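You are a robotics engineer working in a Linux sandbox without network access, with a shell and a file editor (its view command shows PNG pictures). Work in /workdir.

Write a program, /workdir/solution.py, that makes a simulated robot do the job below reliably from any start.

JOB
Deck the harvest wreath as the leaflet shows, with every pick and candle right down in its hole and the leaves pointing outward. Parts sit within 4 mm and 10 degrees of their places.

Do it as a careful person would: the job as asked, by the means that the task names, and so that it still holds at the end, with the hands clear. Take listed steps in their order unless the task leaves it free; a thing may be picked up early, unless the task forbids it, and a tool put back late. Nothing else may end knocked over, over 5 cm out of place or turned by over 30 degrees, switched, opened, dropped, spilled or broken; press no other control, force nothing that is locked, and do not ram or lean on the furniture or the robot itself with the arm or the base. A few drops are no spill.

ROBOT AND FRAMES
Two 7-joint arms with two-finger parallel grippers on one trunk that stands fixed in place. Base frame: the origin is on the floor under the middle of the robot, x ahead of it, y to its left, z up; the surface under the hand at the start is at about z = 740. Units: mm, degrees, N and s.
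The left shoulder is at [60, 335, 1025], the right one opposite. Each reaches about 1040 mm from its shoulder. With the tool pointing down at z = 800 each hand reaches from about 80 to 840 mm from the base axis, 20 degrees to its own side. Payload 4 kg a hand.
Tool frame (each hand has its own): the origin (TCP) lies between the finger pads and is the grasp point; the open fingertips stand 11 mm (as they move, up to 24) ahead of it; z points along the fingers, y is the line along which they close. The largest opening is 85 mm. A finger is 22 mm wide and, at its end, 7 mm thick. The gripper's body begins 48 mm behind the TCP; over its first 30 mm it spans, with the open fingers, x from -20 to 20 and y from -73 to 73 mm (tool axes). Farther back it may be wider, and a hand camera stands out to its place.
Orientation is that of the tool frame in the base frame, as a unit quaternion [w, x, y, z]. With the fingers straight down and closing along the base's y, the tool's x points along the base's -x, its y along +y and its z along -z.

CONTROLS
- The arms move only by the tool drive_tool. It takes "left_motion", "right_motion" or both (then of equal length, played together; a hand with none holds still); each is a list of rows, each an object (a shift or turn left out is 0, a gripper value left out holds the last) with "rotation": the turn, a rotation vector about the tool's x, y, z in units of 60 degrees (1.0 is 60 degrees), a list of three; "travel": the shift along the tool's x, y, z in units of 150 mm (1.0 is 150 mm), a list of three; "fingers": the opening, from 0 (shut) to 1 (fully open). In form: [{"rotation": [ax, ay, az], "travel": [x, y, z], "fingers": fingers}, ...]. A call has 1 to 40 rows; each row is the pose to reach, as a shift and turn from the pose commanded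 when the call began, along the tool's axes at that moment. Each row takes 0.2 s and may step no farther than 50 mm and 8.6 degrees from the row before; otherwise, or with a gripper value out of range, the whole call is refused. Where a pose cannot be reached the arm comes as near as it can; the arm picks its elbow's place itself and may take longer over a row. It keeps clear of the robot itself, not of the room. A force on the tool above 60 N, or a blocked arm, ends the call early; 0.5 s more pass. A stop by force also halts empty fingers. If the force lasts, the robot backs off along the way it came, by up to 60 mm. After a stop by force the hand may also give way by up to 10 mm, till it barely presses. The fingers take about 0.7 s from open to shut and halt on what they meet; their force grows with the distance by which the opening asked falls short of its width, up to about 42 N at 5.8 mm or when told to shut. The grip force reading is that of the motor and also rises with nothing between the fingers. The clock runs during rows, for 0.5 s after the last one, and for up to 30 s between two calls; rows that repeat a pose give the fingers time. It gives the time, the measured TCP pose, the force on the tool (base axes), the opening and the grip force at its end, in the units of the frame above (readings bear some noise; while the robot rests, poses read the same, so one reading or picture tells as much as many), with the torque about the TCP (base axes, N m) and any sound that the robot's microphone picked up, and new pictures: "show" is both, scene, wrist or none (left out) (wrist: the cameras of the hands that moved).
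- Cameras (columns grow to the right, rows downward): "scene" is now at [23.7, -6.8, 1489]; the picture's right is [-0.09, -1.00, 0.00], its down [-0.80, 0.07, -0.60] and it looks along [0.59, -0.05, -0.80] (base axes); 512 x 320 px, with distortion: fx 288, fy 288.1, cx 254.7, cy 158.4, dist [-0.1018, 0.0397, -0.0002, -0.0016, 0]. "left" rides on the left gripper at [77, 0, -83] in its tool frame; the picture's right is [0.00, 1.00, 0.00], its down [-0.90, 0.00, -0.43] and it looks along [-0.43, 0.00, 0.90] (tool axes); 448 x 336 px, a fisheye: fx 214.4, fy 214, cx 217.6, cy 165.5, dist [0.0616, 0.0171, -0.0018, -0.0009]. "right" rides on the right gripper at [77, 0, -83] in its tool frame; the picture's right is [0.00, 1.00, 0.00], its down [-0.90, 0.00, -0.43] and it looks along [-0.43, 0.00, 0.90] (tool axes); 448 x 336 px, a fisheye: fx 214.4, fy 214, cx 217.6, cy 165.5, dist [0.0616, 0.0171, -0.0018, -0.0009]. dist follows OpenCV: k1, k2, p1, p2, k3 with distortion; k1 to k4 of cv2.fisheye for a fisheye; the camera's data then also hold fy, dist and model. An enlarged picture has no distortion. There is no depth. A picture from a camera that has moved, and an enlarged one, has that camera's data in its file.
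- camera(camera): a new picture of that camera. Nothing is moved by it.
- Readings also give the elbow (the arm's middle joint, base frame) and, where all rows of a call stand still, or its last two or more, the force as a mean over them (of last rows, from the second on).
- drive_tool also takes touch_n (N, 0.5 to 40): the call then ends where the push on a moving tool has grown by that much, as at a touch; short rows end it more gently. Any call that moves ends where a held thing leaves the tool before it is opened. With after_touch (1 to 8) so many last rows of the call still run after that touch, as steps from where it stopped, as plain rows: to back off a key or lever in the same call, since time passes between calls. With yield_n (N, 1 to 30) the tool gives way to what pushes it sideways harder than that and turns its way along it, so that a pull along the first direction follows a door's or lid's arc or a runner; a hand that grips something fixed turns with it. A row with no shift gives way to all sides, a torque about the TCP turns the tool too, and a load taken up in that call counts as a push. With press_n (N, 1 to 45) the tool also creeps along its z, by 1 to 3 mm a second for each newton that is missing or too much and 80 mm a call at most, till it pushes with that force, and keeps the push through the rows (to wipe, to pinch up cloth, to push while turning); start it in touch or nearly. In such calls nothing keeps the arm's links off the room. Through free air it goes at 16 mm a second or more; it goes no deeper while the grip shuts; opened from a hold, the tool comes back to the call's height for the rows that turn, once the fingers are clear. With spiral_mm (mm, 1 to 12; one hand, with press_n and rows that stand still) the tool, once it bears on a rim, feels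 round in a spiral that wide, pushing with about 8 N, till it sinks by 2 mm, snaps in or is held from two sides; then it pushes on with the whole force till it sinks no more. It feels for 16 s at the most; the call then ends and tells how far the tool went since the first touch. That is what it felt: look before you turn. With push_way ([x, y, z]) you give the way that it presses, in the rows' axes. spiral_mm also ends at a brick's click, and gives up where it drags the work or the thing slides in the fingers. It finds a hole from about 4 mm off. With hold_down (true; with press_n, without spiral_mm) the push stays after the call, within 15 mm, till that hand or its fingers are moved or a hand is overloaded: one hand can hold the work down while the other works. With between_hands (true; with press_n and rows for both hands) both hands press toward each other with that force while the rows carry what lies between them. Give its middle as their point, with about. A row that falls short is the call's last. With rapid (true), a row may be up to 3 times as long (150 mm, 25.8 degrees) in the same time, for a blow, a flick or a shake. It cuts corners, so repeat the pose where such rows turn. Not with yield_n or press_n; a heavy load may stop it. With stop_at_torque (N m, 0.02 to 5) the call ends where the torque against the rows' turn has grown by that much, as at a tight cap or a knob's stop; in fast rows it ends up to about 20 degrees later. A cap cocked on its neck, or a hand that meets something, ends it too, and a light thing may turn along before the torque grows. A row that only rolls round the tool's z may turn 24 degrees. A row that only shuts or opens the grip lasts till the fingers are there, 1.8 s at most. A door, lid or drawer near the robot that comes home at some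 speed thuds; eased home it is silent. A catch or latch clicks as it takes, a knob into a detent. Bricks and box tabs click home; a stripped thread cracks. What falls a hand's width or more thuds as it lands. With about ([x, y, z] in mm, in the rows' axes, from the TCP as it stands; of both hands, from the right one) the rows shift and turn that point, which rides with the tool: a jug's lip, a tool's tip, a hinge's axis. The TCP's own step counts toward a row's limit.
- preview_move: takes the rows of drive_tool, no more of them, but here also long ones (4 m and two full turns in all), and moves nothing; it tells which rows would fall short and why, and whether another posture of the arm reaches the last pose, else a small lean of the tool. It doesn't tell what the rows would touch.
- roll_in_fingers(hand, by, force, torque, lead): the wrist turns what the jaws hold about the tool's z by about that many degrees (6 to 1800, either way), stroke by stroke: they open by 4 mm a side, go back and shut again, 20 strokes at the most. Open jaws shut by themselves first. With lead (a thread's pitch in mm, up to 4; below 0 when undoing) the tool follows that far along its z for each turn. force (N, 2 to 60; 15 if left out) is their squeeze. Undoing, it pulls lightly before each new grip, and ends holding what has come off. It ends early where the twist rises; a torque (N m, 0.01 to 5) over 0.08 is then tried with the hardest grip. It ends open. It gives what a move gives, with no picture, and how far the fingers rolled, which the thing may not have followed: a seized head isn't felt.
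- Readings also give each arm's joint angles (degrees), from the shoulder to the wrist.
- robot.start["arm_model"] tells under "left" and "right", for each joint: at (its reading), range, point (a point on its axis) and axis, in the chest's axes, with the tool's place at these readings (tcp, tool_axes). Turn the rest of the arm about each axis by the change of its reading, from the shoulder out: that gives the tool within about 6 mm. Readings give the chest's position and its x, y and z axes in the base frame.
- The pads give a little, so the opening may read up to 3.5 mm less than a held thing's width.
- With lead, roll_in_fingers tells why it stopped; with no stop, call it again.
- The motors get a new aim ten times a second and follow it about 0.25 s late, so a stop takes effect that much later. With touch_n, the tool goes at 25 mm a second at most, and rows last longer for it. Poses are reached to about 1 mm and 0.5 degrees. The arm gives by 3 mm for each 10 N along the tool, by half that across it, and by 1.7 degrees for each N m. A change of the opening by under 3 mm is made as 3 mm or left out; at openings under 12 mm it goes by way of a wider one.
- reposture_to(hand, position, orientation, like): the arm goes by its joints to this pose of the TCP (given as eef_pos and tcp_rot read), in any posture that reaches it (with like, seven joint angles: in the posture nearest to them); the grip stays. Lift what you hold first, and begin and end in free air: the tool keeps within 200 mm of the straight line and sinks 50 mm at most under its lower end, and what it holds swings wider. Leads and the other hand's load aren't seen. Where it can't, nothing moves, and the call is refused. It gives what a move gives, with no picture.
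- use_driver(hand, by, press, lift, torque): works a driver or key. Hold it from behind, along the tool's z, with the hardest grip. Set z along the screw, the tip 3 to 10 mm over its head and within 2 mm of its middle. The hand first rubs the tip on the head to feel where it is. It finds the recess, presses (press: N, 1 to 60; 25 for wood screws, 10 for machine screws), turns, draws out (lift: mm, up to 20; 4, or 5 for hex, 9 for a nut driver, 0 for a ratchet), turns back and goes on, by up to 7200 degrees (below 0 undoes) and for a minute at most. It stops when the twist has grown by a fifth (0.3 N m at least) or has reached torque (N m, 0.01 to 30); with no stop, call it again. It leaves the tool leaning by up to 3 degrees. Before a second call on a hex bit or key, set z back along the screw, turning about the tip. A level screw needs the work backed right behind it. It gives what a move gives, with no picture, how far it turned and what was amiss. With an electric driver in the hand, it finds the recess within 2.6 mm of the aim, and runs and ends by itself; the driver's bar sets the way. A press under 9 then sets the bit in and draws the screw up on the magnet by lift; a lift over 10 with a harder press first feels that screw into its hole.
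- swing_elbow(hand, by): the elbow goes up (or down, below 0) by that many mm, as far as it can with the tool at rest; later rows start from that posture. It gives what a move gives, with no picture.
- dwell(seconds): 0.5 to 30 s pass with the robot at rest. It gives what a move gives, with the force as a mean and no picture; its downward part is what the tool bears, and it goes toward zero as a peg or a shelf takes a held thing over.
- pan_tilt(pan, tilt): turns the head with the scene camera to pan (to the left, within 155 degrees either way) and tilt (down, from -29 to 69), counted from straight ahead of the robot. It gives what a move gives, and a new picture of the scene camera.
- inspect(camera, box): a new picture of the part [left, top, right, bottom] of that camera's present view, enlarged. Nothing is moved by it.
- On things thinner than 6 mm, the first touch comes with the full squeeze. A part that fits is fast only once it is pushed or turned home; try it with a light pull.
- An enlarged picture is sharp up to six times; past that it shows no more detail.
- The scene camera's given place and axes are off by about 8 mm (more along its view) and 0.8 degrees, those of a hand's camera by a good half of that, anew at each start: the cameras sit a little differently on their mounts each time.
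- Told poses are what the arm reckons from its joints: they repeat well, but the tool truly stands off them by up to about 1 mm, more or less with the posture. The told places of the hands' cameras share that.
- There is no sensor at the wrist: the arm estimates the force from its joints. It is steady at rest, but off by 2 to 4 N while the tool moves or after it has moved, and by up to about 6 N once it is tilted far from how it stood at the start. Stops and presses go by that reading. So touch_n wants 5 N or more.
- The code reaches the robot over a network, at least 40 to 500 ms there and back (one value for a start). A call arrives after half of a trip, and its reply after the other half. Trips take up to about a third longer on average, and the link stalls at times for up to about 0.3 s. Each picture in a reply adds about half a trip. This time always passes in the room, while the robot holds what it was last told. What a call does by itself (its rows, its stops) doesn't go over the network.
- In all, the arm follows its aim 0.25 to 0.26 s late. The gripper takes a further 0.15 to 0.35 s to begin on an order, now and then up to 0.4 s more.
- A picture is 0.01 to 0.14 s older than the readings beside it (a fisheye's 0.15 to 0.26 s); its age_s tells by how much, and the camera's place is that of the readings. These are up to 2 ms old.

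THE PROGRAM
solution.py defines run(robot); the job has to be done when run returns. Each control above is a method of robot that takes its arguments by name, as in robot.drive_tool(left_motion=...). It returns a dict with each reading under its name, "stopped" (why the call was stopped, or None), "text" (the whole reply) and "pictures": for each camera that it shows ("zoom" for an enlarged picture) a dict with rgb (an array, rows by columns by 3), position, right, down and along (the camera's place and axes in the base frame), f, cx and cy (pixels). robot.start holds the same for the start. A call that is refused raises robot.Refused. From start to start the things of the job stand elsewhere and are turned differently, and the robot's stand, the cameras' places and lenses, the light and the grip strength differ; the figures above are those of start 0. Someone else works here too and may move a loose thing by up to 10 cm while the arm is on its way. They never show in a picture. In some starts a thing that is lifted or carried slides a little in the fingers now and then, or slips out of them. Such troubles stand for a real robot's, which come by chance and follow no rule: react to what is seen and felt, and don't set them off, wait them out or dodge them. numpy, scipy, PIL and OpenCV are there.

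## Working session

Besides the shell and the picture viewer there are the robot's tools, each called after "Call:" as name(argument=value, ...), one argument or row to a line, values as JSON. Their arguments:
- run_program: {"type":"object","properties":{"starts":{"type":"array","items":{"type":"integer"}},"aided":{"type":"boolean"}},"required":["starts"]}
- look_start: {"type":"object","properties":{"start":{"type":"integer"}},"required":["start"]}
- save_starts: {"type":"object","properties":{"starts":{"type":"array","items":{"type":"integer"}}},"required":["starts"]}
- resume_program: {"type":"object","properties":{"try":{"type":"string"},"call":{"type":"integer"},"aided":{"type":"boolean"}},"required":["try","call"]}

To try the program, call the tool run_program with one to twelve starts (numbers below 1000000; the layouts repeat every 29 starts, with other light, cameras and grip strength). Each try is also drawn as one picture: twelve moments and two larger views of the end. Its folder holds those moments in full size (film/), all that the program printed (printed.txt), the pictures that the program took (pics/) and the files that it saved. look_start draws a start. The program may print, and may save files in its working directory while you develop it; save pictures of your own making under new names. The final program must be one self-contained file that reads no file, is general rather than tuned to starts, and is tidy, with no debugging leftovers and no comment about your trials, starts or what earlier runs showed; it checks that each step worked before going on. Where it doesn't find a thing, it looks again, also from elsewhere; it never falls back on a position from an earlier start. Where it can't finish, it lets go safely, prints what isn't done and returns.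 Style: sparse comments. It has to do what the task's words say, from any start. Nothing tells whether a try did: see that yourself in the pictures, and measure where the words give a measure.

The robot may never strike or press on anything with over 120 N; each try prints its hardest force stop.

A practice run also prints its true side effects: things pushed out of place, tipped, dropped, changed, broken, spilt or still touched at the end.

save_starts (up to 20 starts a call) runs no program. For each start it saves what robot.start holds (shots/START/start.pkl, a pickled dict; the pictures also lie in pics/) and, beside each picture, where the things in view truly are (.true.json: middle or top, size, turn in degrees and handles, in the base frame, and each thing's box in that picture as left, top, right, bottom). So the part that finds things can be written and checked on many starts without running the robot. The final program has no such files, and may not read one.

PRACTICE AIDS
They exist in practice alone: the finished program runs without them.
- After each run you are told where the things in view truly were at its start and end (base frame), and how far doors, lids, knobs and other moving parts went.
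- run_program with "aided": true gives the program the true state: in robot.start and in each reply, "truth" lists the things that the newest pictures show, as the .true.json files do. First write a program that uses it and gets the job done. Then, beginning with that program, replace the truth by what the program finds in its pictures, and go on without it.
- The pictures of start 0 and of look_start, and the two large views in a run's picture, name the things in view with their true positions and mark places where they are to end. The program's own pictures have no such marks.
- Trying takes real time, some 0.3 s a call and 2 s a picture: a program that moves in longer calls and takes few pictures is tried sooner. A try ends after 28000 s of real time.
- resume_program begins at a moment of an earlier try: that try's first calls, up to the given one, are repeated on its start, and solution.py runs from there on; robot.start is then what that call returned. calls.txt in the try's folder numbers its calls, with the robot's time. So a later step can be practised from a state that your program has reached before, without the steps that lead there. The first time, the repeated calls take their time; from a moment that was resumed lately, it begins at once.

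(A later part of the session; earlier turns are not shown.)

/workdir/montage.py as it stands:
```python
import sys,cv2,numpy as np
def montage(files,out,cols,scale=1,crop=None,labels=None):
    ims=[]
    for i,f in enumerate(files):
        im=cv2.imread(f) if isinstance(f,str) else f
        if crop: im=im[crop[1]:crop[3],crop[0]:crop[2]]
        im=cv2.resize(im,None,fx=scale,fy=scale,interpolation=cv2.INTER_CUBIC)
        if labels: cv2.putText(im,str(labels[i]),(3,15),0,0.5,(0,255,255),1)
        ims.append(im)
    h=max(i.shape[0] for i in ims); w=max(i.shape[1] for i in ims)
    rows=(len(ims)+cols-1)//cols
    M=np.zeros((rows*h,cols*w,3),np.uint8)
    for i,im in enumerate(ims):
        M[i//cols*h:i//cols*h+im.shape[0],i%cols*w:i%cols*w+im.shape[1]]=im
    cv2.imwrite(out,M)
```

View /workdir/v/close041_0.png

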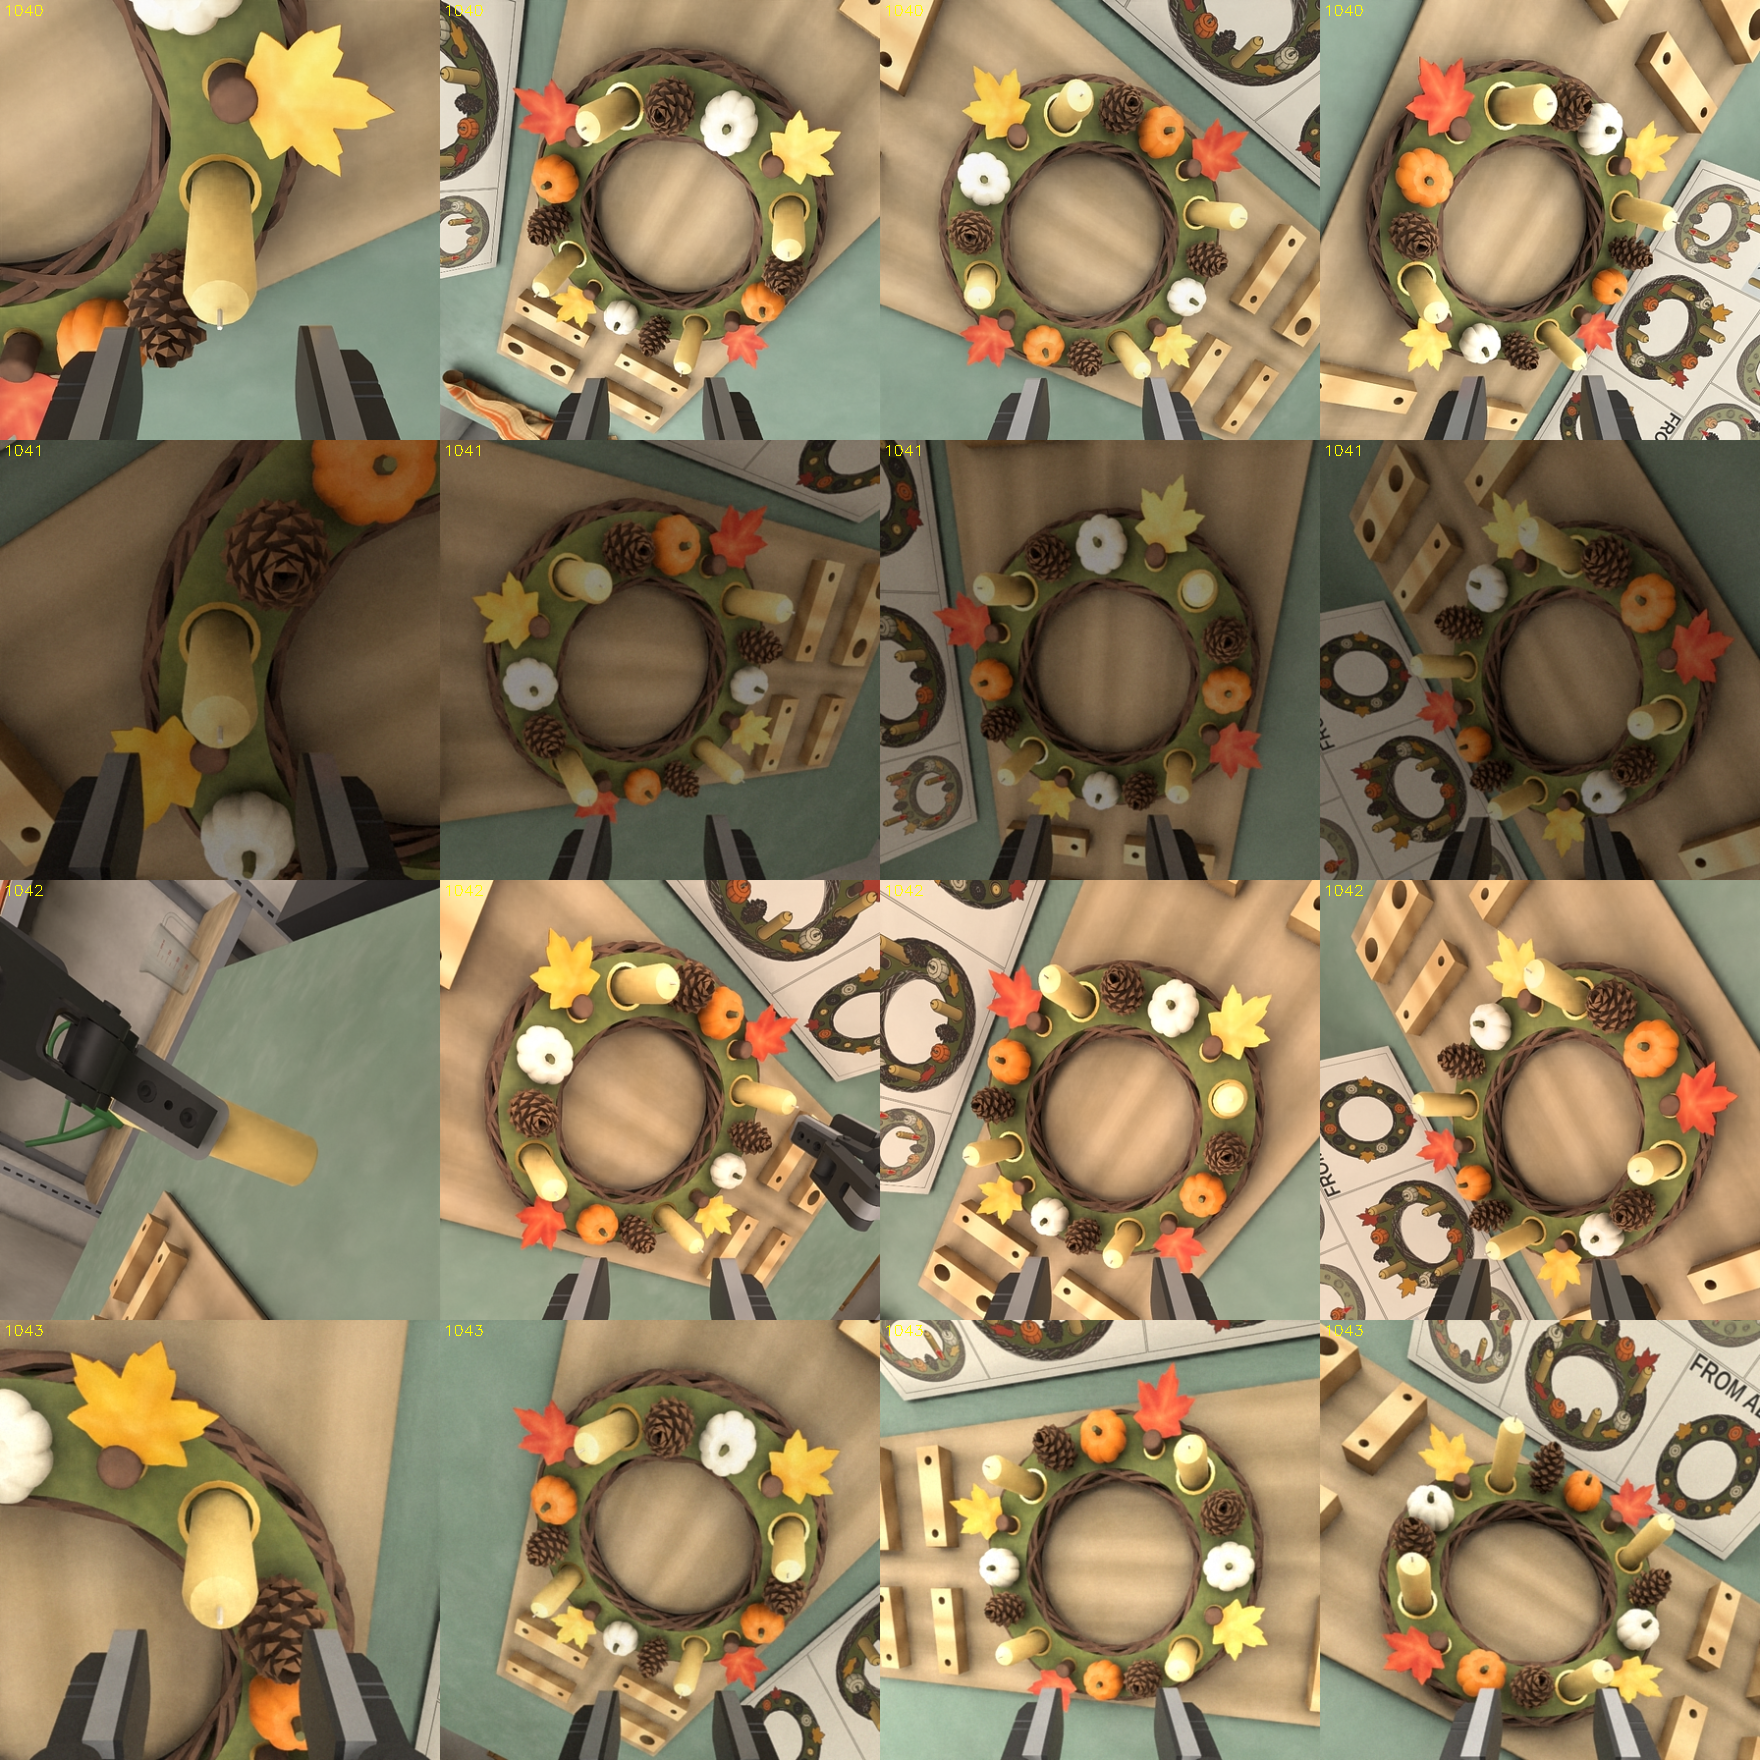

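```bash
cd /workdir && cat > closeups.py <<'E'
import glob,cv2,sys
from montage import montage
run=sys.argv[1]; starts=[int(a) for a in sys.argv[3:]]
fs=[];ls=[]
for s in starts:
    z=sorted(glob.glob(f'runs/{run}_start{s}/pics/*_zoom.png'),key=lambda f:int(f.split('/')[-1].split('_')[0]))[-2:]
    for f in z:
        fs.append(cv2.resize(cv2.imread(f),(400,400),interpolation=cv2.INTER_AREA));ls.append(s)
montage(fs,sys.argv[2],4,labels=ls)
E
python closeups.py 041 v/c.png 1044 1045 1046 1047 1048 1049 1050 1051
```

```text
(no output)
```

View /workdir/v/c.png

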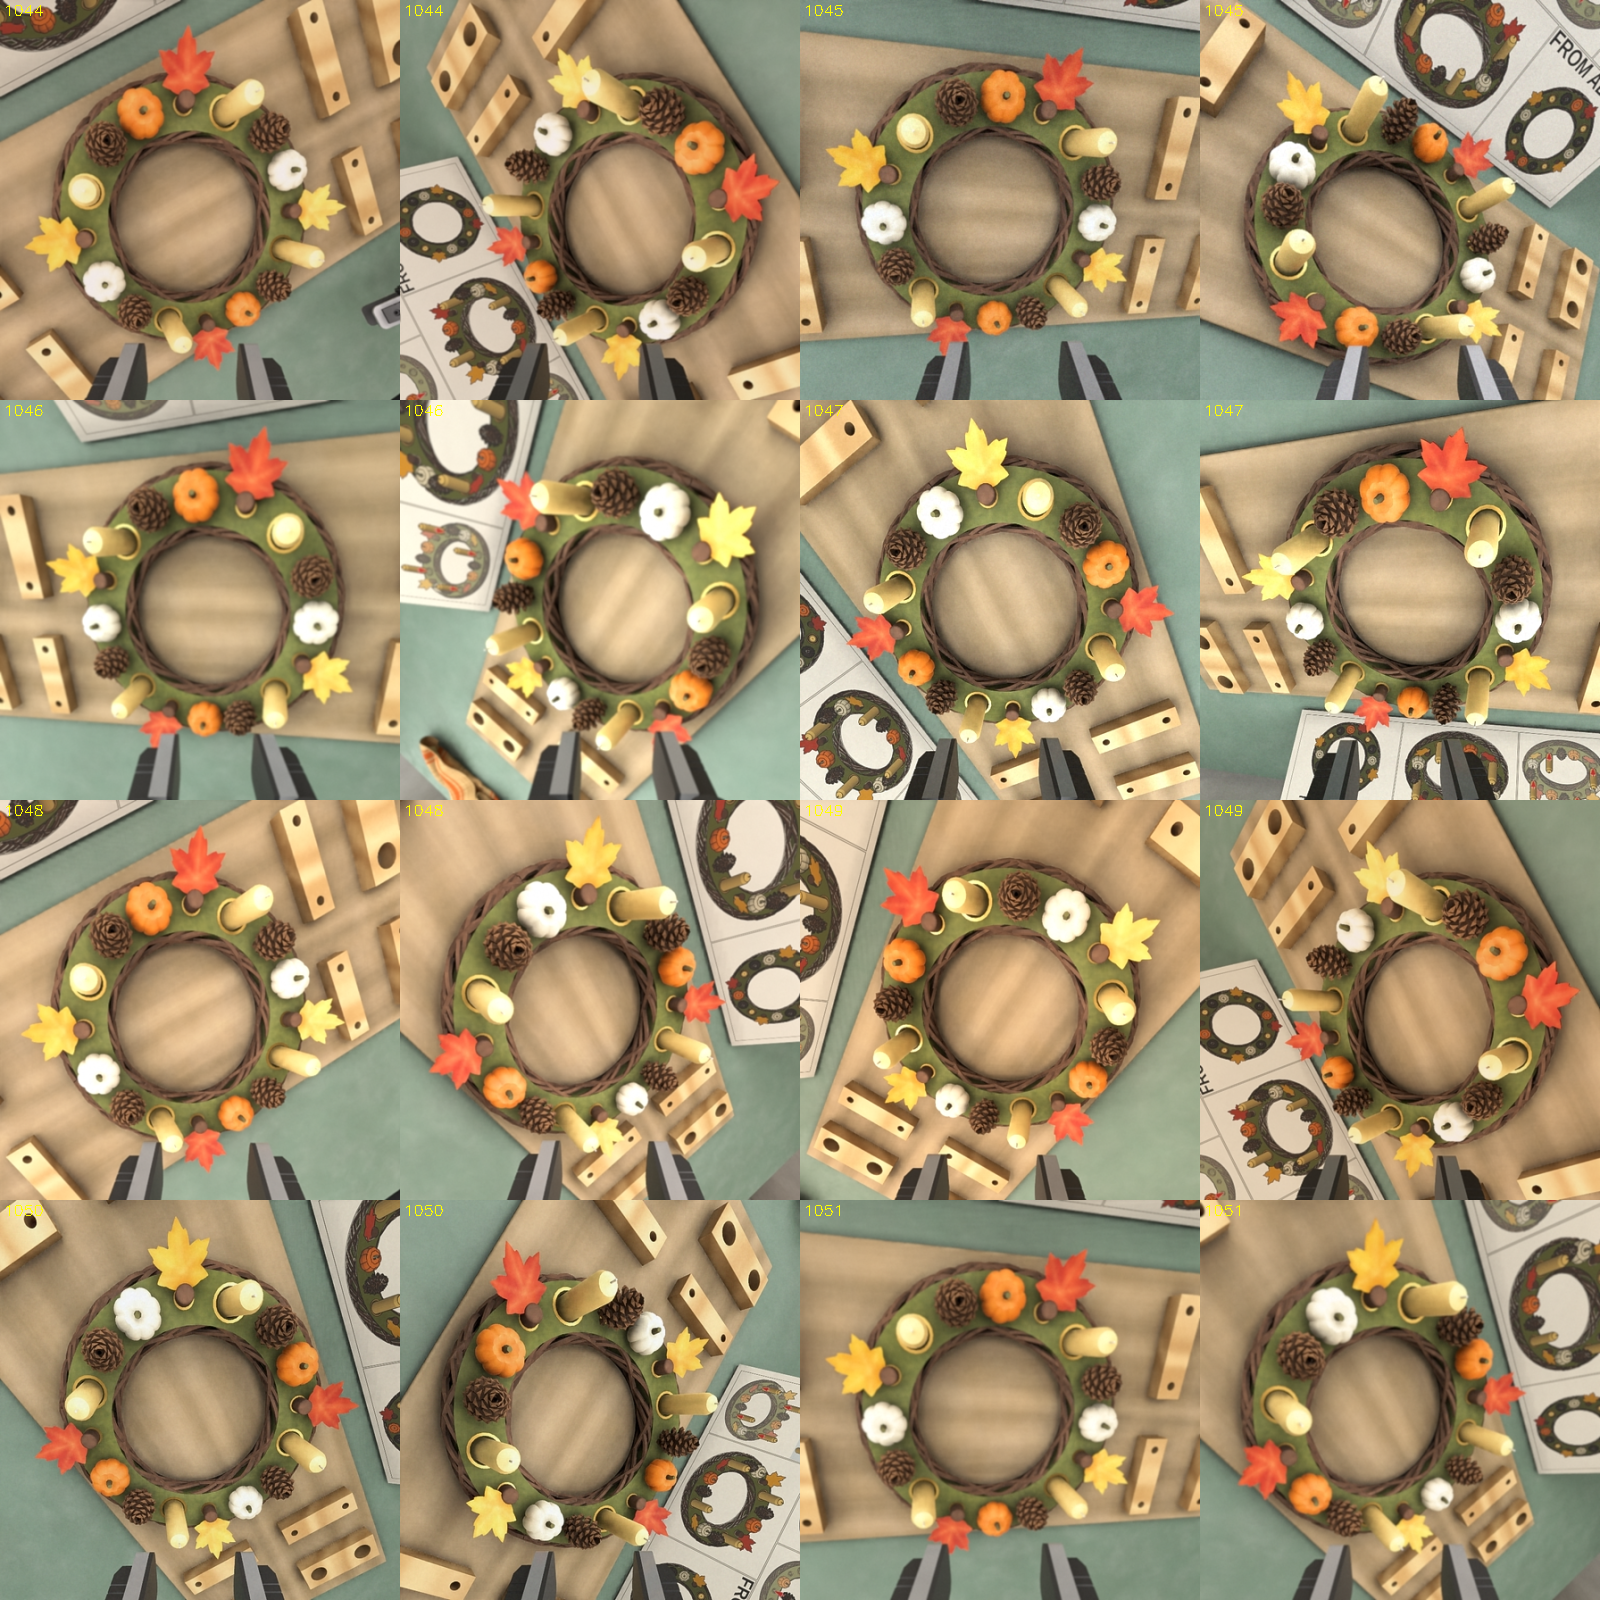

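Call:
run_program(
  starts=[1052,1053,1054,1055,1056,1057,1058,1059,1060,1061,1062,1063],
)

```text
start 1052: the program ran to its end; ended at 1039 s after 578 calls; force stops 0; side effects: none; picture: runs/042_start1052/film.png
truly, at the start (base frame, mm): vine wreath ring middle [619.0, -32.0, 762.0], turned 2.0 degrees; beeswax candle middle [645.0, 260.0, 792.0], turned -90.0 degrees; red leaf pick middle [411.0, 235.0, 745.0], turned 162.0 degrees; orange pumpkin pick middle [468.0, 143.0, 775.0], turned 168.0 degrees; pine cone pick middle [640.0, 175.0, 783.0], turned -90.0 degrees; beeswax candle middle [710.0, 260.0, 792.0], turned -90.0 degrees; yellow leaf pick middle [532.0, 310.0, 752.0], turned 46.0 degrees; white pumpkin pick middle [572.0, 154.0, 776.0], turned 95.0 degrees; pine cone pick middle [710.0, 175.0, 783.0], turned -90.0 degrees; beeswax candle middle [645.0, -290.0, 792.0], turned -90.0 degrees; red leaf pick middle [402.0, -338.0, 745.0], turned 145.0 degrees; orange pumpkin pick middle [453.0, -250.0, 766.0], turned -67.0 degrees; pine cone pick middle [640.0, -205.0, 783.0], turned -90.0 degrees; beeswax candle middle [710.0, -290.0, 792.0], turned -90.0 degrees; yellow leaf pick middle [551.0, -342.0, 750.0], turned 177.0 degrees; white pumpkin pick middle [570.0, -205.0, 777.0], turned -90.0 degrees
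truly, at the end (base frame, mm): vine wreath ring middle [589.0, -27.0, 762.0], turned 2.0 degrees; beeswax candle middle [514.0, 42.0, 797.0], turned -139.0 degrees; red leaf pick middle [703.0, -68.0, 784.0], turned -110.0 degrees; orange pumpkin pick middle [488.0, -31.0, 783.0], turned -88.0 degrees; pine cone pick middle [547.0, 66.0, 789.0], turned 173.0 degrees; beeswax candle middle [659.0, 48.0, 797.0], turned -11.0 degrees; yellow leaf pick middle [630.0, 86.0, 785.0], turned -17.0 degrees; white pumpkin pick middle [585.0, 75.0, 783.0], turned 128.0 degrees; pine cone pick middle [682.0, 16.0, 789.0], turned -146.0 degrees; beeswax candle middle [665.0, -96.0, 797.0], turned -72.0 degrees; red leaf pick middle [476.0, 15.0, 784.0], turned 70.0 degrees; orange pumpkin pick middle [691.0, -22.0, 783.0], turned -10.0 degrees; pine cone pick middle [632.0, -119.0, 789.0], turned -111.0 degrees; beeswax candle middle [520.0, -102.0, 797.0], turned 114.0 degrees; yellow leaf pick middle [548.0, -139.0, 785.0], turned 161.0 degrees; white pumpkin pick middle [594.0, -129.0, 783.0], turned -87.0 degrees
The wreath is decked.

start 1053: the program ran to its end; ended at 1382 s after 642 calls; force stops 0; side effects: none; picture: runs/042_start1053/film.png
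truly, at the start (base frame, mm): vine wreath ring middle [705.0, -72.0, 762.0], turned -90.0 degrees; beeswax candle middle [746.0, 203.0, 792.0], turned -90.0 degrees; red leaf pick middle [489.0, 205.0, 745.0], turned 101.0 degrees; orange pumpkin pick middle [511.0, 102.0, 766.0], turned 47.0 degrees; pine cone pick middle [741.0, 118.0, 783.0], turned -90.0 degrees; beeswax candle middle [811.0, 203.0, 792.0], turned -90.0 degrees; yellow leaf pick middle [686.0, 171.0, 754.0], turned -104.0 degrees; white pumpkin pick middle [671.0, 118.0, 777.0], turned -90.0 degrees; pine cone pick middle [858.0, 126.0, 761.0], turned 99.0 degrees; beeswax candle middle [744.0, -347.0, 792.0], turned -90.0 degrees; red leaf pick middle [558.0, -393.0, 750.0], turned 55.0 degrees; orange pumpkin pick middle [595.0, -301.0, 764.0], turned -125.0 degrees; pine cone pick middle [739.0, -262.0, 783.0], turned -90.0 degrees; beeswax candle middle [809.0, -347.0, 792.0], turned -90.0 degrees; yellow leaf pick middle [669.0, -364.0, 779.0], turned 180.0 degrees; white pumpkin pick middle [669.0, -262.0, 777.0], turned -90.0 degrees
truly, at the end (base frame, mm): vine wreath ring middle [705.0, -72.0, 762.0], turned -90.0 degrees; beeswax candle middle [777.0, -145.0, 797.0], turned -130.0 degrees; red leaf pick middle [593.0, -26.0, 784.0], turned 70.0 degrees; orange pumpkin pick middle [603.0, -72.0, 783.0], turned 121.0 degrees; pine cone pick middle [667.0, 22.0, 789.0], turned -54.0 degrees; beeswax candle middle [777.0, 0.0, 797.0], turned -102.0 degrees; yellow leaf pick middle [752.0, 40.0, 784.0], turned -23.0 degrees; white pumpkin pick middle [705.0, 30.0, 783.0], turned -132.0 degrees; pine cone pick middle [799.0, -33.0, 789.0], turned 22.0 degrees; beeswax candle middle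 [632.0, -143.0, 797.0], turned 70.0 degrees; red leaf pick middle [816.0, -119.0, 784.0], turned -114.0 degrees; orange pumpkin pick middle [807.0, -72.0, 783.0], turned 7.0 degrees; pine cone pick middle [744.0, -166.0, 789.0], turned -109.0 degrees; beeswax candle middle [633.0, 1.0, 797.0], turned -31.0 degrees; yellow leaf pick middle [659.0, -182.0, 785.0], turned 157.0 degrees; white pumpkin pick middle [705.0, -174.0, 783.0], turned -92.0 degrees
The wreath is decked.

start 1054: the program ran to its end; ended at 1104 s after 595 calls; force stops 0; side effects: none; picture: runs/042_start1054/film.png
truly, at the start (base frame, mm): vine wreath ring middle [666.0, -26.0, 762.0], turned 5.0 degrees; beeswax candle middle [695.0, 260.0, 792.0], turned -90.0 degrees; red leaf pick middle [524.0, 254.0, 750.0], turned 39.0 degrees; orange pumpkin pick middle [472.0, 167.0, 766.0], turned -152.0 degrees; pine cone pick middle [690.0, 175.0, 783.0], turned -90.0 degrees; beeswax candle middle [760.0, 260.0, 792.0], turned -90.0 degrees; yellow leaf pick middle [628.0, 254.0, 763.0], turned 22.0 degrees; white pumpkin pick middle [607.0, 146.0, 775.0], turned 145.0 degrees; pine cone pick middle [760.0, 175.0, 783.0], turned -90.0 degrees; beeswax candle middle [695.0, -290.0, 792.0], turned -90.0 degrees; red leaf pick middle [504.0, -380.0, 745.0], turned 122.0 degrees; orange pumpkin pick middle [518.0, -236.0, 775.0], turned 158.0 degrees; pine cone pick middle [690.0, -205.0, 783.0], turned -90.0 degrees; beeswax candle middle [760.0, -290.0, 792.0], turned -90.0 degrees; yellow leaf pick middle [634.0, -313.0, 760.0], turned -6.0 degrees; white pumpkin pick middle [608.0, -224.0, 777.0], turned -36.0 degrees
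truly, at the end (base frame, mm): vine wreath ring middle [666.0, -26.0, 762.0], turned 5.0 degrees; beeswax candle middle [732.0, 51.0, 797.0], turned -111.0 degrees; red leaf pick middle [552.0, 11.0, 785.0], turned 72.0 degrees; orange pumpkin pick middle [564.0, -34.0, 783.0], turned -63.0 degrees; pine cone pick middle [620.0, 65.0, 789.0], turned 29.0 degrees; beeswax candle middle [589.0, 41.0, 797.0], turned -72.0 degrees; yellow leaf pick middle [703.0, 89.0, 784.0], turned -18.0 degrees; white pumpkin pick middle [657.0, 76.0, 783.0], turned -140.0 degrees; pine cone pick middle [757.0, 20.0, 789.0], turned -135.0 degrees; beeswax candle middle [600.0, -104.0, 797.0], turned -171.0 degrees; red leaf pick middle [781.0, -62.0, 785.0], turned -107.0 degrees; orange pumpkin pick middle [768.0, -17.0, 783.0], turned -163.0 degrees; pine cone pick middle [713.0, -116.0, 789.0], turned -108.0 degrees; beeswax candle middle [744.0, -92.0, 797.0], turned -75.0 degrees; yellow leaf pick middle [629.0, -141.0, 784.0], turned 162.0 degrees; white pumpkin pick middle [675.0, -127.0, 783.0], turned -16.0 degrees
The wreath is decked.

start 1055: the program ran to its end; ended at 1197 s after 576 calls; force stops 0; side effects: none; picture: runs/042_start1055/film.png
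truly, at the start (base frame, mm): vine wreath ring middle [612.0, -60.0, 762.0], turned -91.0 degrees; beeswax candle middle [655.0, 214.0, 792.0], turned -91.0 degrees; red leaf pick middle [507.0, 238.0, 763.0], turned -178.0 degrees; orange pumpkin pick middle [524.0, 176.0, 767.0], turned 179.0 degrees; pine cone pick middle [649.0, 129.0, 783.0], turned -91.0 degrees; beeswax candle middle [720.0, 214.0, 792.0], turned -91.0 degrees; yellow leaf pick middle [581.0, 233.0, 779.0], turned -1.0 degrees; white pumpkin pick middle [579.0, 130.0, 777.0], turned -91.0 degrees; pine cone pick middle [763.0, 137.0, 766.0], turned 108.0 degrees; beeswax candle middle [649.0, -336.0, 792.0], turned -91.0 degrees; red leaf pick middle [457.0, -396.0, 745.0], turned 42.0 degrees; orange pumpkin pick middle [417.0, -285.0, 766.0], turned 96.0 degrees; pine cone pick middle [645.0, -251.0, 783.0], turned -91.0 degrees; beeswax candle middle [714.0, -336.0, 792.0], turned -91.0 degrees; yellow leaf pick middle [574.0, -353.0, 779.0], turned 179.0 degrees; white pumpkin pick middle [554.0, -294.0, 775.0], turned -11.0 degrees
truly, at the end (base frame, mm): vine wreath ring middle [612.0, -60.0, 762.0], turned -91.0 degrees; beeswax candle middle [541.0, 13.0, 797.0], turned -144.0 degrees; red leaf pick middle [502.0, -14.0, 785.0], turned 68.0 degrees; orange pumpkin pick middle [510.0, -59.0, 783.0], turned -30.0 degrees; pine cone pick middle [574.0, 34.0, 789.0], turned 31.0 degrees; beeswax candle middle [685.0, 11.0, 797.0], turned -179.0 degrees; yellow leaf pick middle [661.0, 50.0, 784.0], turned -27.0 degrees; white pumpkin pick middle [613.0, 42.0, 783.0], turned -92.0 degrees; pine cone pick middle [707.0, -23.0, 789.0], turned -131.0 degrees; beeswax candle middle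 [684.0, -133.0, 797.0], turned -104.0 degrees; red leaf pick middle [723.0, -107.0, 785.0], turned -112.0 degrees; orange pumpkin pick middle [714.0, -61.0, 783.0], turned 40.0 degrees; pine cone pick middle [517.0, -98.0, 789.0], turned -41.0 degrees; beeswax candle middle [540.0, -131.0, 797.0], turned -35.0 degrees; yellow leaf pick middle [564.0, -170.0, 785.0], turned 154.0 degrees; white pumpkin pick middle [611.0, -163.0, 783.0], turned 73.0 degrees
The wreath is decked.

start 1056: the program ran to its end; ended at 878 s after 497 calls; force stops 0; side effects: none; picture: runs/042_start1056/film.png
truly, at the start (base frame, mm): vine wreath ring middle [605.0, 35.0, 762.0], turned -90.0 degrees; beeswax candle middle [645.0, 310.0, 792.0], turned -90.0 degrees; red leaf pick middle [411.0, 336.0, 745.0], turned 117.0 degrees; orange pumpkin pick middle [460.0, 242.0, 766.0], turned -16.0 degrees; pine cone pick middle [640.0, 225.0, 783.0], turned -90.0 degrees; beeswax candle middle [710.0, 310.0, 792.0], turned -90.0 degrees; yellow leaf pick middle [575.0, 314.0, 763.0], turned 86.0 degrees; white pumpkin pick middle [570.0, 225.0, 777.0], turned -90.0 degrees; pine cone pick middle [710.0, 225.0, 783.0], turned -90.0 degrees; beeswax candle middle [645.0, -240.0, 792.0], turned -90.0 degrees; red leaf pick middle [511.0, -315.0, 747.0], turned -86.0 degrees; orange pumpkin pick middle [430.0, -129.0, 766.0], turned -20.0 degrees; pine cone pick middle [640.0, -155.0, 783.0], turned -90.0 degrees; beeswax candle middle [710.0, -240.0, 792.0], turned -90.0 degrees; yellow leaf pick middle [570.0, -258.0, 779.0], turned 180.0 degrees; white pumpkin pick middle [570.0, -155.0, 777.0], turned -90.0 degrees
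truly, at the end (base frame, mm): vine wreath ring middle [605.0, 35.0, 762.0], turned -90.0 degrees; beeswax candle middle [532.0, 107.0, 797.0], turned -84.0 degrees; red leaf pick middle [717.0, -11.0, 784.0], turned -112.0 degrees; orange pumpkin pick middle [503.0, 34.0, 783.0], turned -94.0 degrees; pine cone pick middle [565.0, 129.0, 789.0], turned 22.0 degrees; beeswax candle middle [677.0, 107.0, 797.0], turned -40.0 degrees; yellow leaf pick middle [651.0, 147.0, 784.0], turned -23.0 degrees; white pumpkin pick middle [604.0, 137.0, 783.0], turned -151.0 degrees; pine cone pick middle [699.0, 75.0, 789.0], turned -103.0 degrees; beeswax candle middle [677.0, -36.0, 797.0], turned -109.0 degrees; red leaf pick middle [493.0, 81.0, 784.0], turned 68.0 degrees; orange pumpkin pick middle [707.0, 36.0, 783.0], turned 98.0 degrees; pine cone pick middle [644.0, -59.0, 789.0], turned -114.0 degrees; beeswax candle middle [533.0, -37.0, 797.0], turned -23.0 degrees; yellow leaf pick middle [561.0, -77.0, 785.0], turned 162.0 degrees; white pumpkin pick middle [606.0, -67.0, 783.0], turned -123.0 degrees
The wreath is decked.

start 1057: the program ran to its end; ended at 1015 s after 550 calls; force stops 0; side effects: none; picture: runs/042_start1057/film.png
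truly, at the start (base frame, mm): vine wreath ring middle [617.0, -129.0, 762.0], turned -90.0 degrees; beeswax candle middle [656.0, 147.0, 792.0], turned -90.0 degrees; red leaf pick middle [436.0, 121.0, 745.0], turned 162.0 degrees; orange pumpkin pick middle [455.0, 38.0, 766.0], turned 3.0 degrees; pine cone pick middle [651.0, 62.0, 783.0], turned -90.0 degrees; beeswax candle middle [721.0, 147.0, 792.0], turned -90.0 degrees; yellow leaf pick middle [593.0, 139.0, 760.0], turned -14.0 degrees; white pumpkin pick middle [581.0, 61.0, 777.0], turned -90.0 degrees; pine cone pick middle [721.0, 62.0, 783.0], turned -90.0 degrees; beeswax candle middle [658.0, -403.0, 792.0], turned -90.0 degrees; red leaf pick middle [513.0, -422.0, 779.0], turned -180.0 degrees; orange pumpkin pick middle [453.0, -377.0, 766.0], turned -69.0 degrees; pine cone pick middle [652.0, -318.0, 783.0], turned -90.0 degrees; beeswax candle middle [723.0, -403.0, 792.0], turned -90.0 degrees; yellow leaf pick middle [572.0, -474.0, 749.0], turned -35.0 degrees; white pumpkin pick middle [572.0, -338.0, 777.0], turned 90.0 degrees
truly, at the end (base frame, mm): vine wreath ring middle [617.0, -129.0, 762.0], turned -90.0 degrees; beeswax candle middle [689.0, -57.0, 797.0], turned -89.0 degrees; red leaf pick middle [506.0, -83.0, 785.0], turned 69.0 degrees; orange pumpkin pick middle [515.0, -130.0, 783.0], turned 13.0 degrees; pine cone pick middle [577.0, -34.0, 789.0], turned 37.0 degrees; beeswax candle middle [545.0, -57.0, 797.0], turned -64.0 degrees; yellow leaf pick middle [571.0, -239.0, 785.0], turned 156.0 degrees; white pumpkin pick middle [616.0, -26.0, 783.0], turned -166.0 degrees; pine cone pick middle [711.0, -89.0, 789.0], turned -154.0 degrees; beeswax candle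 middle [545.0, -201.0, 797.0], turned -10.0 degrees; red leaf pick middle [729.0, -173.0, 784.0], turned -109.0 degrees; orange pumpkin pick middle [719.0, -128.0, 783.0], turned -18.0 degrees; pine cone pick middle [657.0, -223.0, 789.0], turned -115.0 degrees; beeswax candle middle [690.0, -200.0, 797.0], turned -143.0 degrees; yellow leaf pick middle [662.0, -16.0, 784.0], turned -21.0 degrees; white pumpkin pick middle [618.0, -231.0, 783.0], turned 33.0 degrees
Trying again, as the red leaf slipped.
The wreath is decked.

start 1058: the program ran to its end; ended at 913 s after 509 calls; force stops 0; side effects: none; picture: runs/042_start1058/film.png
truly, at the start (base frame, mm): vine wreath ring middle [620.0, -19.0, 762.0], turned -90.0 degrees; beeswax candle middle [661.0, 256.0, 792.0], turned -90.0 degrees; red leaf pick middle [426.0, 253.0, 745.0], turned -80.0 degrees; orange pumpkin pick middle [435.0, 152.0, 766.0], turned 168.0 degrees; pine cone pick middle [656.0, 171.0, 783.0], turned -90.0 degrees; beeswax candle middle [726.0, 256.0, 792.0], turned -90.0 degrees; yellow leaf pick middle [586.0, 274.0, 779.0], turned 0.0 degrees; white pumpkin pick middle [582.0, 126.0, 765.0], turned -171.0 degrees; pine cone pick middle [726.0, 171.0, 783.0], turned -90.0 degrees; beeswax candle middle [659.0, -294.0, 792.0], turned -90.0 degrees; red leaf pick middle [432.0, -331.0, 745.0], turned 162.0 degrees; orange pumpkin pick middle [432.0, -235.0, 766.0], turned 90.0 degrees; pine cone pick middle [654.0, -209.0, 783.0], turned -90.0 degrees; beeswax candle middle [724.0, -294.0, 792.0], turned -90.0 degrees; yellow leaf pick middle [572.0, -404.0, 745.0], turned -161.0 degrees; white pumpkin pick middle [572.0, -252.0, 775.0], turned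 178.0 degrees
truly, at the end (base frame, mm): vine wreath ring middle [620.0, -19.0, 762.0], turned -90.0 degrees; beeswax candle middle [693.0, 53.0, 797.0], turned -16.0 degrees; red leaf pick middle [732.0, -65.0, 784.0], turned -113.0 degrees; orange pumpkin pick middle [518.0, -19.0, 783.0], turned -126.0 degrees; pine cone pick middle [582.0, 76.0, 789.0], turned 20.0 degrees; beeswax candle middle [548.0, 53.0, 797.0], turned -118.0 degrees; yellow leaf pick middle [668.0, 92.0, 784.0], turned -26.0 degrees; white pumpkin pick middle [620.0, 83.0, 783.0], turned 173.0 degrees; pine cone pick middle [715.0, 20.0, 789.0], turned -164.0 degrees; beeswax candle middle [691.0, -91.0, 797.0], turned 94.0 degrees; red leaf pick middle [509.0, 29.0, 784.0], turned 65.0 degrees; orange pumpkin pick middle [722.0, -19.0, 783.0], turned 27.0 degrees; pine cone pick middle [659.0, -113.0, 789.0], turned -118.0 degrees; beeswax candle middle [547.0, -90.0, 797.0], turned -13.0 degrees; yellow leaf pick middle [574.0, -129.0, 785.0], turned 158.0 degrees; white pumpkin pick middle [620.0, -121.0, 783.0], turned 136.0 degrees
The wreath is decked.

start 1059: the program ran to its end; ended at 887 s after 495 calls; force stops 0; side effects: none; picture: runs/042_start1059/film.png
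truly, at the start (base frame, mm): vine wreath ring middle [605.0, -15.0, 762.0], turned -90.0 degrees; beeswax candle middle [645.0, 260.0, 792.0], turned -90.0 degrees; red leaf pick middle [457.0, 257.0, 758.0], turned -102.0 degrees; orange pumpkin pick middle [410.0, 157.0, 766.0], turned -160.0 degrees; pine cone pick middle [640.0, 175.0, 783.0], turned -90.0 degrees; beeswax candle middle [710.0, 260.0, 792.0], turned -90.0 degrees; yellow leaf pick middle [570.0, 278.0, 779.0], turned 0.0 degrees; white pumpkin pick middle [570.0, 175.0, 777.0], turned -90.0 degrees; pine cone pick middle [710.0, 175.0, 783.0], turned -90.0 degrees; beeswax candle middle [645.0, -290.0, 792.0], turned -90.0 degrees; red leaf pick middle [448.0, -347.0, 748.0], turned -107.0 degrees; orange pumpkin pick middle [404.0, -185.0, 766.0], turned 7.0 degrees; pine cone pick middle [640.0, -205.0, 783.0], turned -90.0 degrees; beeswax candle middle [710.0, -290.0, 792.0], turned -90.0 degrees; yellow leaf pick middle [594.0, -350.0, 754.0], turned -97.0 degrees; white pumpkin pick middle [570.0, -205.0, 777.0], turned -90.0 degrees
truly, at the end (base frame, mm): vine wreath ring middle [605.0, -15.0, 762.0], turned -90.0 degrees; beeswax candle middle [677.0, 58.0, 797.0], turned 32.0 degrees; red leaf pick middle [716.0, -60.0, 785.0], turned -112.0 degrees; orange pumpkin pick middle [503.0, -15.0, 783.0], turned -155.0 degrees; pine cone pick middle [566.0, 80.0, 789.0], turned 22.0 degrees; beeswax candle middle [532.0, 57.0, 797.0], turned -143.0 degrees; yellow leaf pick middle [652.0, 96.0, 785.0], turned -26.0 degrees; white pumpkin pick middle [604.0, 88.0, 783.0], turned -89.0 degrees; pine cone pick middle [700.0, 24.0, 789.0], turned -109.0 degrees; beeswax candle middle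 [533.0, -87.0, 797.0], turned -122.0 degrees; red leaf pick middle [493.0, 31.0, 784.0], turned 69.0 degrees; orange pumpkin pick middle [707.0, -14.0, 783.0], turned 22.0 degrees; pine cone pick middle [511.0, -54.0, 789.0], turned -21.0 degrees; beeswax candle middle [678.0, -87.0, 797.0], turned -86.0 degrees; yellow leaf pick middle [560.0, -126.0, 785.0], turned 158.0 degrees; white pumpkin pick middle [606.0, -117.0, 783.0], turned -67.0 degrees
The wreath is decked.

start 1060: the program ran to its end; ended at 1054 s after 563 calls; force stops 0; side effects: none; picture: runs/042_start1060/film.png
truly, at the start (base frame, mm): vine wreath ring middle [605.0, -15.0, 762.0], turned -90.0 degrees; beeswax candle middle [645.0, 260.0, 792.0], turned -90.0 degrees; red leaf pick middle [457.0, 273.0, 758.0], turned -85.0 degrees; orange pumpkin pick middle [442.0, 205.0, 766.0], turned 157.0 degrees; pine cone pick middle [640.0, 175.0, 783.0], turned -90.0 degrees; beeswax candle middle [710.0, 260.0, 792.0], turned -90.0 degrees; yellow leaf pick middle [567.0, 314.0, 750.0], turned 21.0 degrees; white pumpkin pick middle [570.0, 201.0, 775.0], turned 47.0 degrees; pine cone pick middle [710.0, 175.0, 783.0], turned -90.0 degrees; beeswax candle middle [645.0, -290.0, 792.0], turned -90.0 degrees; red leaf pick middle [431.0, -290.0, 745.0], turned -32.0 degrees; orange pumpkin pick middle [404.0, -216.0, 766.0], turned -132.0 degrees; pine cone pick middle [640.0, -205.0, 783.0], turned -90.0 degrees; beeswax candle middle [710.0, -290.0, 792.0], turned -90.0 degrees; yellow leaf pick middle [488.0, -372.0, 748.0], turned 58.0 degrees; white pumpkin pick middle [548.0, -271.0, 777.0], turned -136.0 degrees
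truly, at the end (base frame, mm): vine wreath ring middle [605.0, -15.0, 762.0], turned -90.0 degrees; beeswax candle middle [533.0, 57.0, 797.0], turned -87.0 degrees; red leaf pick middle [493.0, 31.0, 784.0], turned 68.0 degrees; orange pumpkin pick middle [503.0, -15.0, 783.0], turned -150.0 degrees; pine cone pick middle [699.0, 24.0, 789.0], turned -97.0 degrees; beeswax candle middle [677.0, 57.0, 797.0], turned -176.0 degrees; yellow leaf pick middle [651.0, 96.0, 785.0], turned -23.0 degrees; white pumpkin pick middle [604.0, 87.0, 783.0], turned 138.0 degrees; pine cone pick middle [566.0, 80.0, 789.0], turned 39.0 degrees; beeswax candle middle [678.0, -87.0, 797.0], turned -94.0 degrees; red leaf pick middle [717.0, -60.0, 784.0], turned -111.0 degrees; orange pumpkin pick middle [707.0, -14.0, 783.0], turned -47.0 degrees; pine cone pick middle [645.0, -109.0, 789.0], turned -115.0 degrees; beeswax candle middle [533.0, -86.0, 797.0], turned -62.0 degrees; yellow leaf pick middle [558.0, -126.0, 784.0], turned 156.0 degrees; white pumpkin pick middle [606.0, -117.0, 783.0], turned 159.0 degrees
Trying again, as the red leaf has moved.
The wreath is decked.

start 1061: the program ran to its end; ended at 1135 s after 573 calls; force stops 0; side effects: none; picture: runs/042_start1061/film.png
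truly, at the start (base frame, mm): vine wreath ring middle [607.0, -21.0, 762.0], turned -90.0 degrees; beeswax candle middle [646.0, 254.0, 792.0], turned -90.0 degrees; red leaf pick middle [495.0, 250.0, 763.0], turned -98.0 degrees; orange pumpkin pick middle [450.0, 182.0, 766.0], turned -99.0 degrees; pine cone pick middle [641.0, 169.0, 783.0], turned -90.0 degrees; beeswax candle middle [711.0, 254.0, 792.0], turned -90.0 degrees; yellow leaf pick middle [591.0, 234.0, 754.0], turned -70.0 degrees; white pumpkin pick middle [571.0, 168.0, 777.0], turned -90.0 degrees; pine cone pick middle [711.0, 169.0, 783.0], turned -90.0 degrees; beeswax candle middle [648.0, -296.0, 792.0], turned -90.0 degrees; red leaf pick middle [500.0, -337.0, 754.0], turned -121.0 degrees; orange pumpkin pick middle [477.0, -246.0, 775.0], turned -168.0 degrees; pine cone pick middle [643.0, -211.0, 783.0], turned -90.0 degrees; beeswax candle middle [713.0, -296.0, 792.0], turned -90.0 degrees; yellow leaf pick middle [573.0, -314.0, 779.0], turned -180.0 degrees; white pumpkin pick middle [573.0, -212.0, 777.0], turned -90.0 degrees
truly, at the end (base frame, mm): vine wreath ring middle [607.0, -21.0, 762.0], turned -90.0 degrees; beeswax candle middle [679.0, 51.0, 797.0], turned -90.0 degrees; red leaf pick middle [495.0, 24.0, 784.0], turned 69.0 degrees; orange pumpkin pick middle [505.0, -22.0, 783.0], turned -5.0 degrees; pine cone pick middle [567.0, 73.0, 789.0], turned 29.0 degrees; beeswax candle middle [535.0, 51.0, 797.0], turned -126.0 degrees; yellow leaf pick middle [652.0, 91.0, 785.0], turned -21.0 degrees; white pumpkin pick middle [606.0, 81.0, 783.0], turned -83.0 degrees; pine cone pick middle [701.0, 18.0, 789.0], turned -88.0 degrees; beeswax candle middle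 [679.0, -93.0, 797.0], turned -104.0 degrees; red leaf pick middle [719.0, -67.0, 784.0], turned -111.0 degrees; orange pumpkin pick middle [709.0, -20.0, 783.0], turned 49.0 degrees; pine cone pick middle [647.0, -115.0, 789.0], turned -109.0 degrees; beeswax candle middle [536.0, -94.0, 797.0], turned -111.0 degrees; yellow leaf pick middle [561.0, -133.0, 784.0], turned 157.0 degrees; white pumpkin pick middle [608.0, -124.0, 783.0], turned -60.0 degrees
Trying again, as the orange pumpkin slipped.
Trying again, as the orange pumpkin slipped.
The wreath is decked.

start 1062: the program ran to its end; ended at 948 s after 511 calls; force stops 0; side effects: none; picture: runs/042_start1062/film.png
truly, at the start (base frame, mm): vine wreath ring middle [663.0, 70.0, 762.0], turned -91.0 degrees; beeswax candle middle [708.0, 344.0, 792.0], turned -91.0 degrees; red leaf pick middle [514.0, 351.0, 749.0], turned -43.0 degrees; orange pumpkin pick middle [567.0, 303.0, 764.0], turned 6.0 degrees; pine cone pick middle [701.0, 259.0, 783.0], turned -91.0 degrees; beeswax candle middle [773.0, 343.0, 792.0], turned -91.0 degrees; yellow leaf pick middle [633.0, 363.0, 779.0], turned -1.0 degrees; white pumpkin pick middle [631.0, 260.0, 777.0], turned -91.0 degrees; pine cone pick middle [771.0, 258.0, 783.0], turned -91.0 degrees; beeswax candle middle [698.0, -206.0, 792.0], turned -91.0 degrees; red leaf pick middle [471.0, -290.0, 745.0], turned 102.0 degrees; orange pumpkin pick middle [484.0, -120.0, 766.0], turned -1.0 degrees; pine cone pick middle [695.0, -121.0, 783.0], turned -91.0 degrees; beeswax candle middle [763.0, -207.0, 792.0], turned -91.0 degrees; yellow leaf pick middle [623.0, -222.0, 779.0], turned 179.0 degrees; white pumpkin pick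 middle [602.0, -92.0, 775.0], turned 2.0 degrees
truly, at the end (base frame, mm): vine wreath ring middle [663.0, 70.0, 762.0], turned -91.0 degrees; beeswax candle middle [593.0, 143.0, 797.0], turned -73.0 degrees; red leaf pick middle [774.0, 22.0, 784.0], turned -112.0 degrees; orange pumpkin pick middle [765.0, 69.0, 783.0], turned -137.0 degrees; pine cone pick middle [626.0, 165.0, 789.0], turned -70.0 degrees; beeswax candle middle [737.0, 140.0, 797.0], turned -105.0 degrees; yellow leaf pick middle [713.0, 180.0, 784.0], turned -28.0 degrees; white pumpkin pick middle [664.0, 172.0, 783.0], turned -122.0 degrees; pine cone pick middle [758.0, 107.0, 789.0], turned -125.0 degrees; beeswax candle middle [590.0, -1.0, 797.0], turned -32.0 degrees; red leaf pick middle [552.0, 118.0, 784.0], turned 67.0 degrees; orange pumpkin pick middle [561.0, 71.0, 783.0], turned -81.0 degrees; pine cone pick middle [701.0, -25.0, 789.0], turned -109.0 degrees; beeswax candle middle [734.0, -4.0, 797.0], turned -86.0 degrees; yellow leaf pick middle [614.0, -41.0, 784.0], turned 153.0 degrees; white pumpkin pick middle [662.0, -33.0, 783.0], turned 59.0 degrees
The wreath is decked.

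start 1063: the program ran to its end; ended at 958 s after 549 calls; force stops 0; side effects: none; picture: runs/042_start1063/film.png
truly, at the start (base frame, mm): vine wreath ring middle [705.0, -65.0, 762.0], turned -90.0 degrees; beeswax candle middle [745.0, 210.0, 792.0], turned -90.0 degrees; red leaf pick middle [481.0, 216.0, 745.0], turned 126.0 degrees; orange pumpkin pick middle [538.0, 119.0, 766.0], turned -109.0 degrees; pine cone pick middle [740.0, 125.0, 783.0], turned -90.0 degrees; beeswax candle middle [810.0, 210.0, 792.0], turned -90.0 degrees; yellow leaf pick middle [670.0, 228.0, 779.0], turned 0.0 degrees; white pumpkin pick middle [667.0, 146.0, 776.0], turned -119.0 degrees; pine cone pick middle [810.0, 125.0, 783.0], turned -90.0 degrees; beeswax candle middle [745.0, -340.0, 792.0], turned -90.0 degrees; red leaf pick middle [587.0, -367.0, 763.0], turned -23.0 degrees; orange pumpkin pick middle [604.0, -284.0, 775.0], turned 58.0 degrees; pine cone pick middle [740.0, -255.0, 783.0], turned -90.0 degrees; beeswax candle middle [810.0, -340.0, 792.0], turned -90.0 degrees; yellow leaf pick middle [692.0, -393.0, 754.0], turned -80.0 degrees; white pumpkin pick middle [670.0, -255.0, 777.0], turned -90.0 degrees
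truly, at the end (base frame, mm): vine wreath ring middle [705.0, -65.0, 762.0], turned -90.0 degrees; beeswax candle middle [633.0, 8.0, 797.0], turned -36.0 degrees; red leaf pick middle [816.0, -110.0, 785.0], turned -112.0 degrees; orange pumpkin pick middle [603.0, -65.0, 783.0], turned -24.0 degrees; pine cone pick middle [800.0, -26.0, 789.0], turned -84.0 degrees; beeswax candle middle [777.0, 8.0, 797.0], turned -103.0 degrees; yellow leaf pick middle [752.0, 47.0, 784.0], turned -24.0 degrees; white pumpkin pick middle [705.0, 37.0, 783.0], turned -179.0 degrees; pine cone pick middle [666.0, 29.0, 789.0], turned -98.0 degrees; beeswax candle middle [777.0, -137.0, 797.0], turned -51.0 degrees; red leaf pick middle [594.0, -19.0, 785.0], turned 69.0 degrees; orange pumpkin pick middle [807.0, -64.0, 783.0], turned -15.0 degrees; pine cone pick middle [744.0, -159.0, 789.0], turned -111.0 degrees; beeswax candle middle [633.0, -137.0, 797.0], turned -98.0 degrees; yellow leaf pick middle [659.0, -176.0, 784.0], turned 157.0 degrees; white pumpkin pick middle [705.0, -167.0, 783.0], turned -115.0 degrees
The wreath is decked.
```

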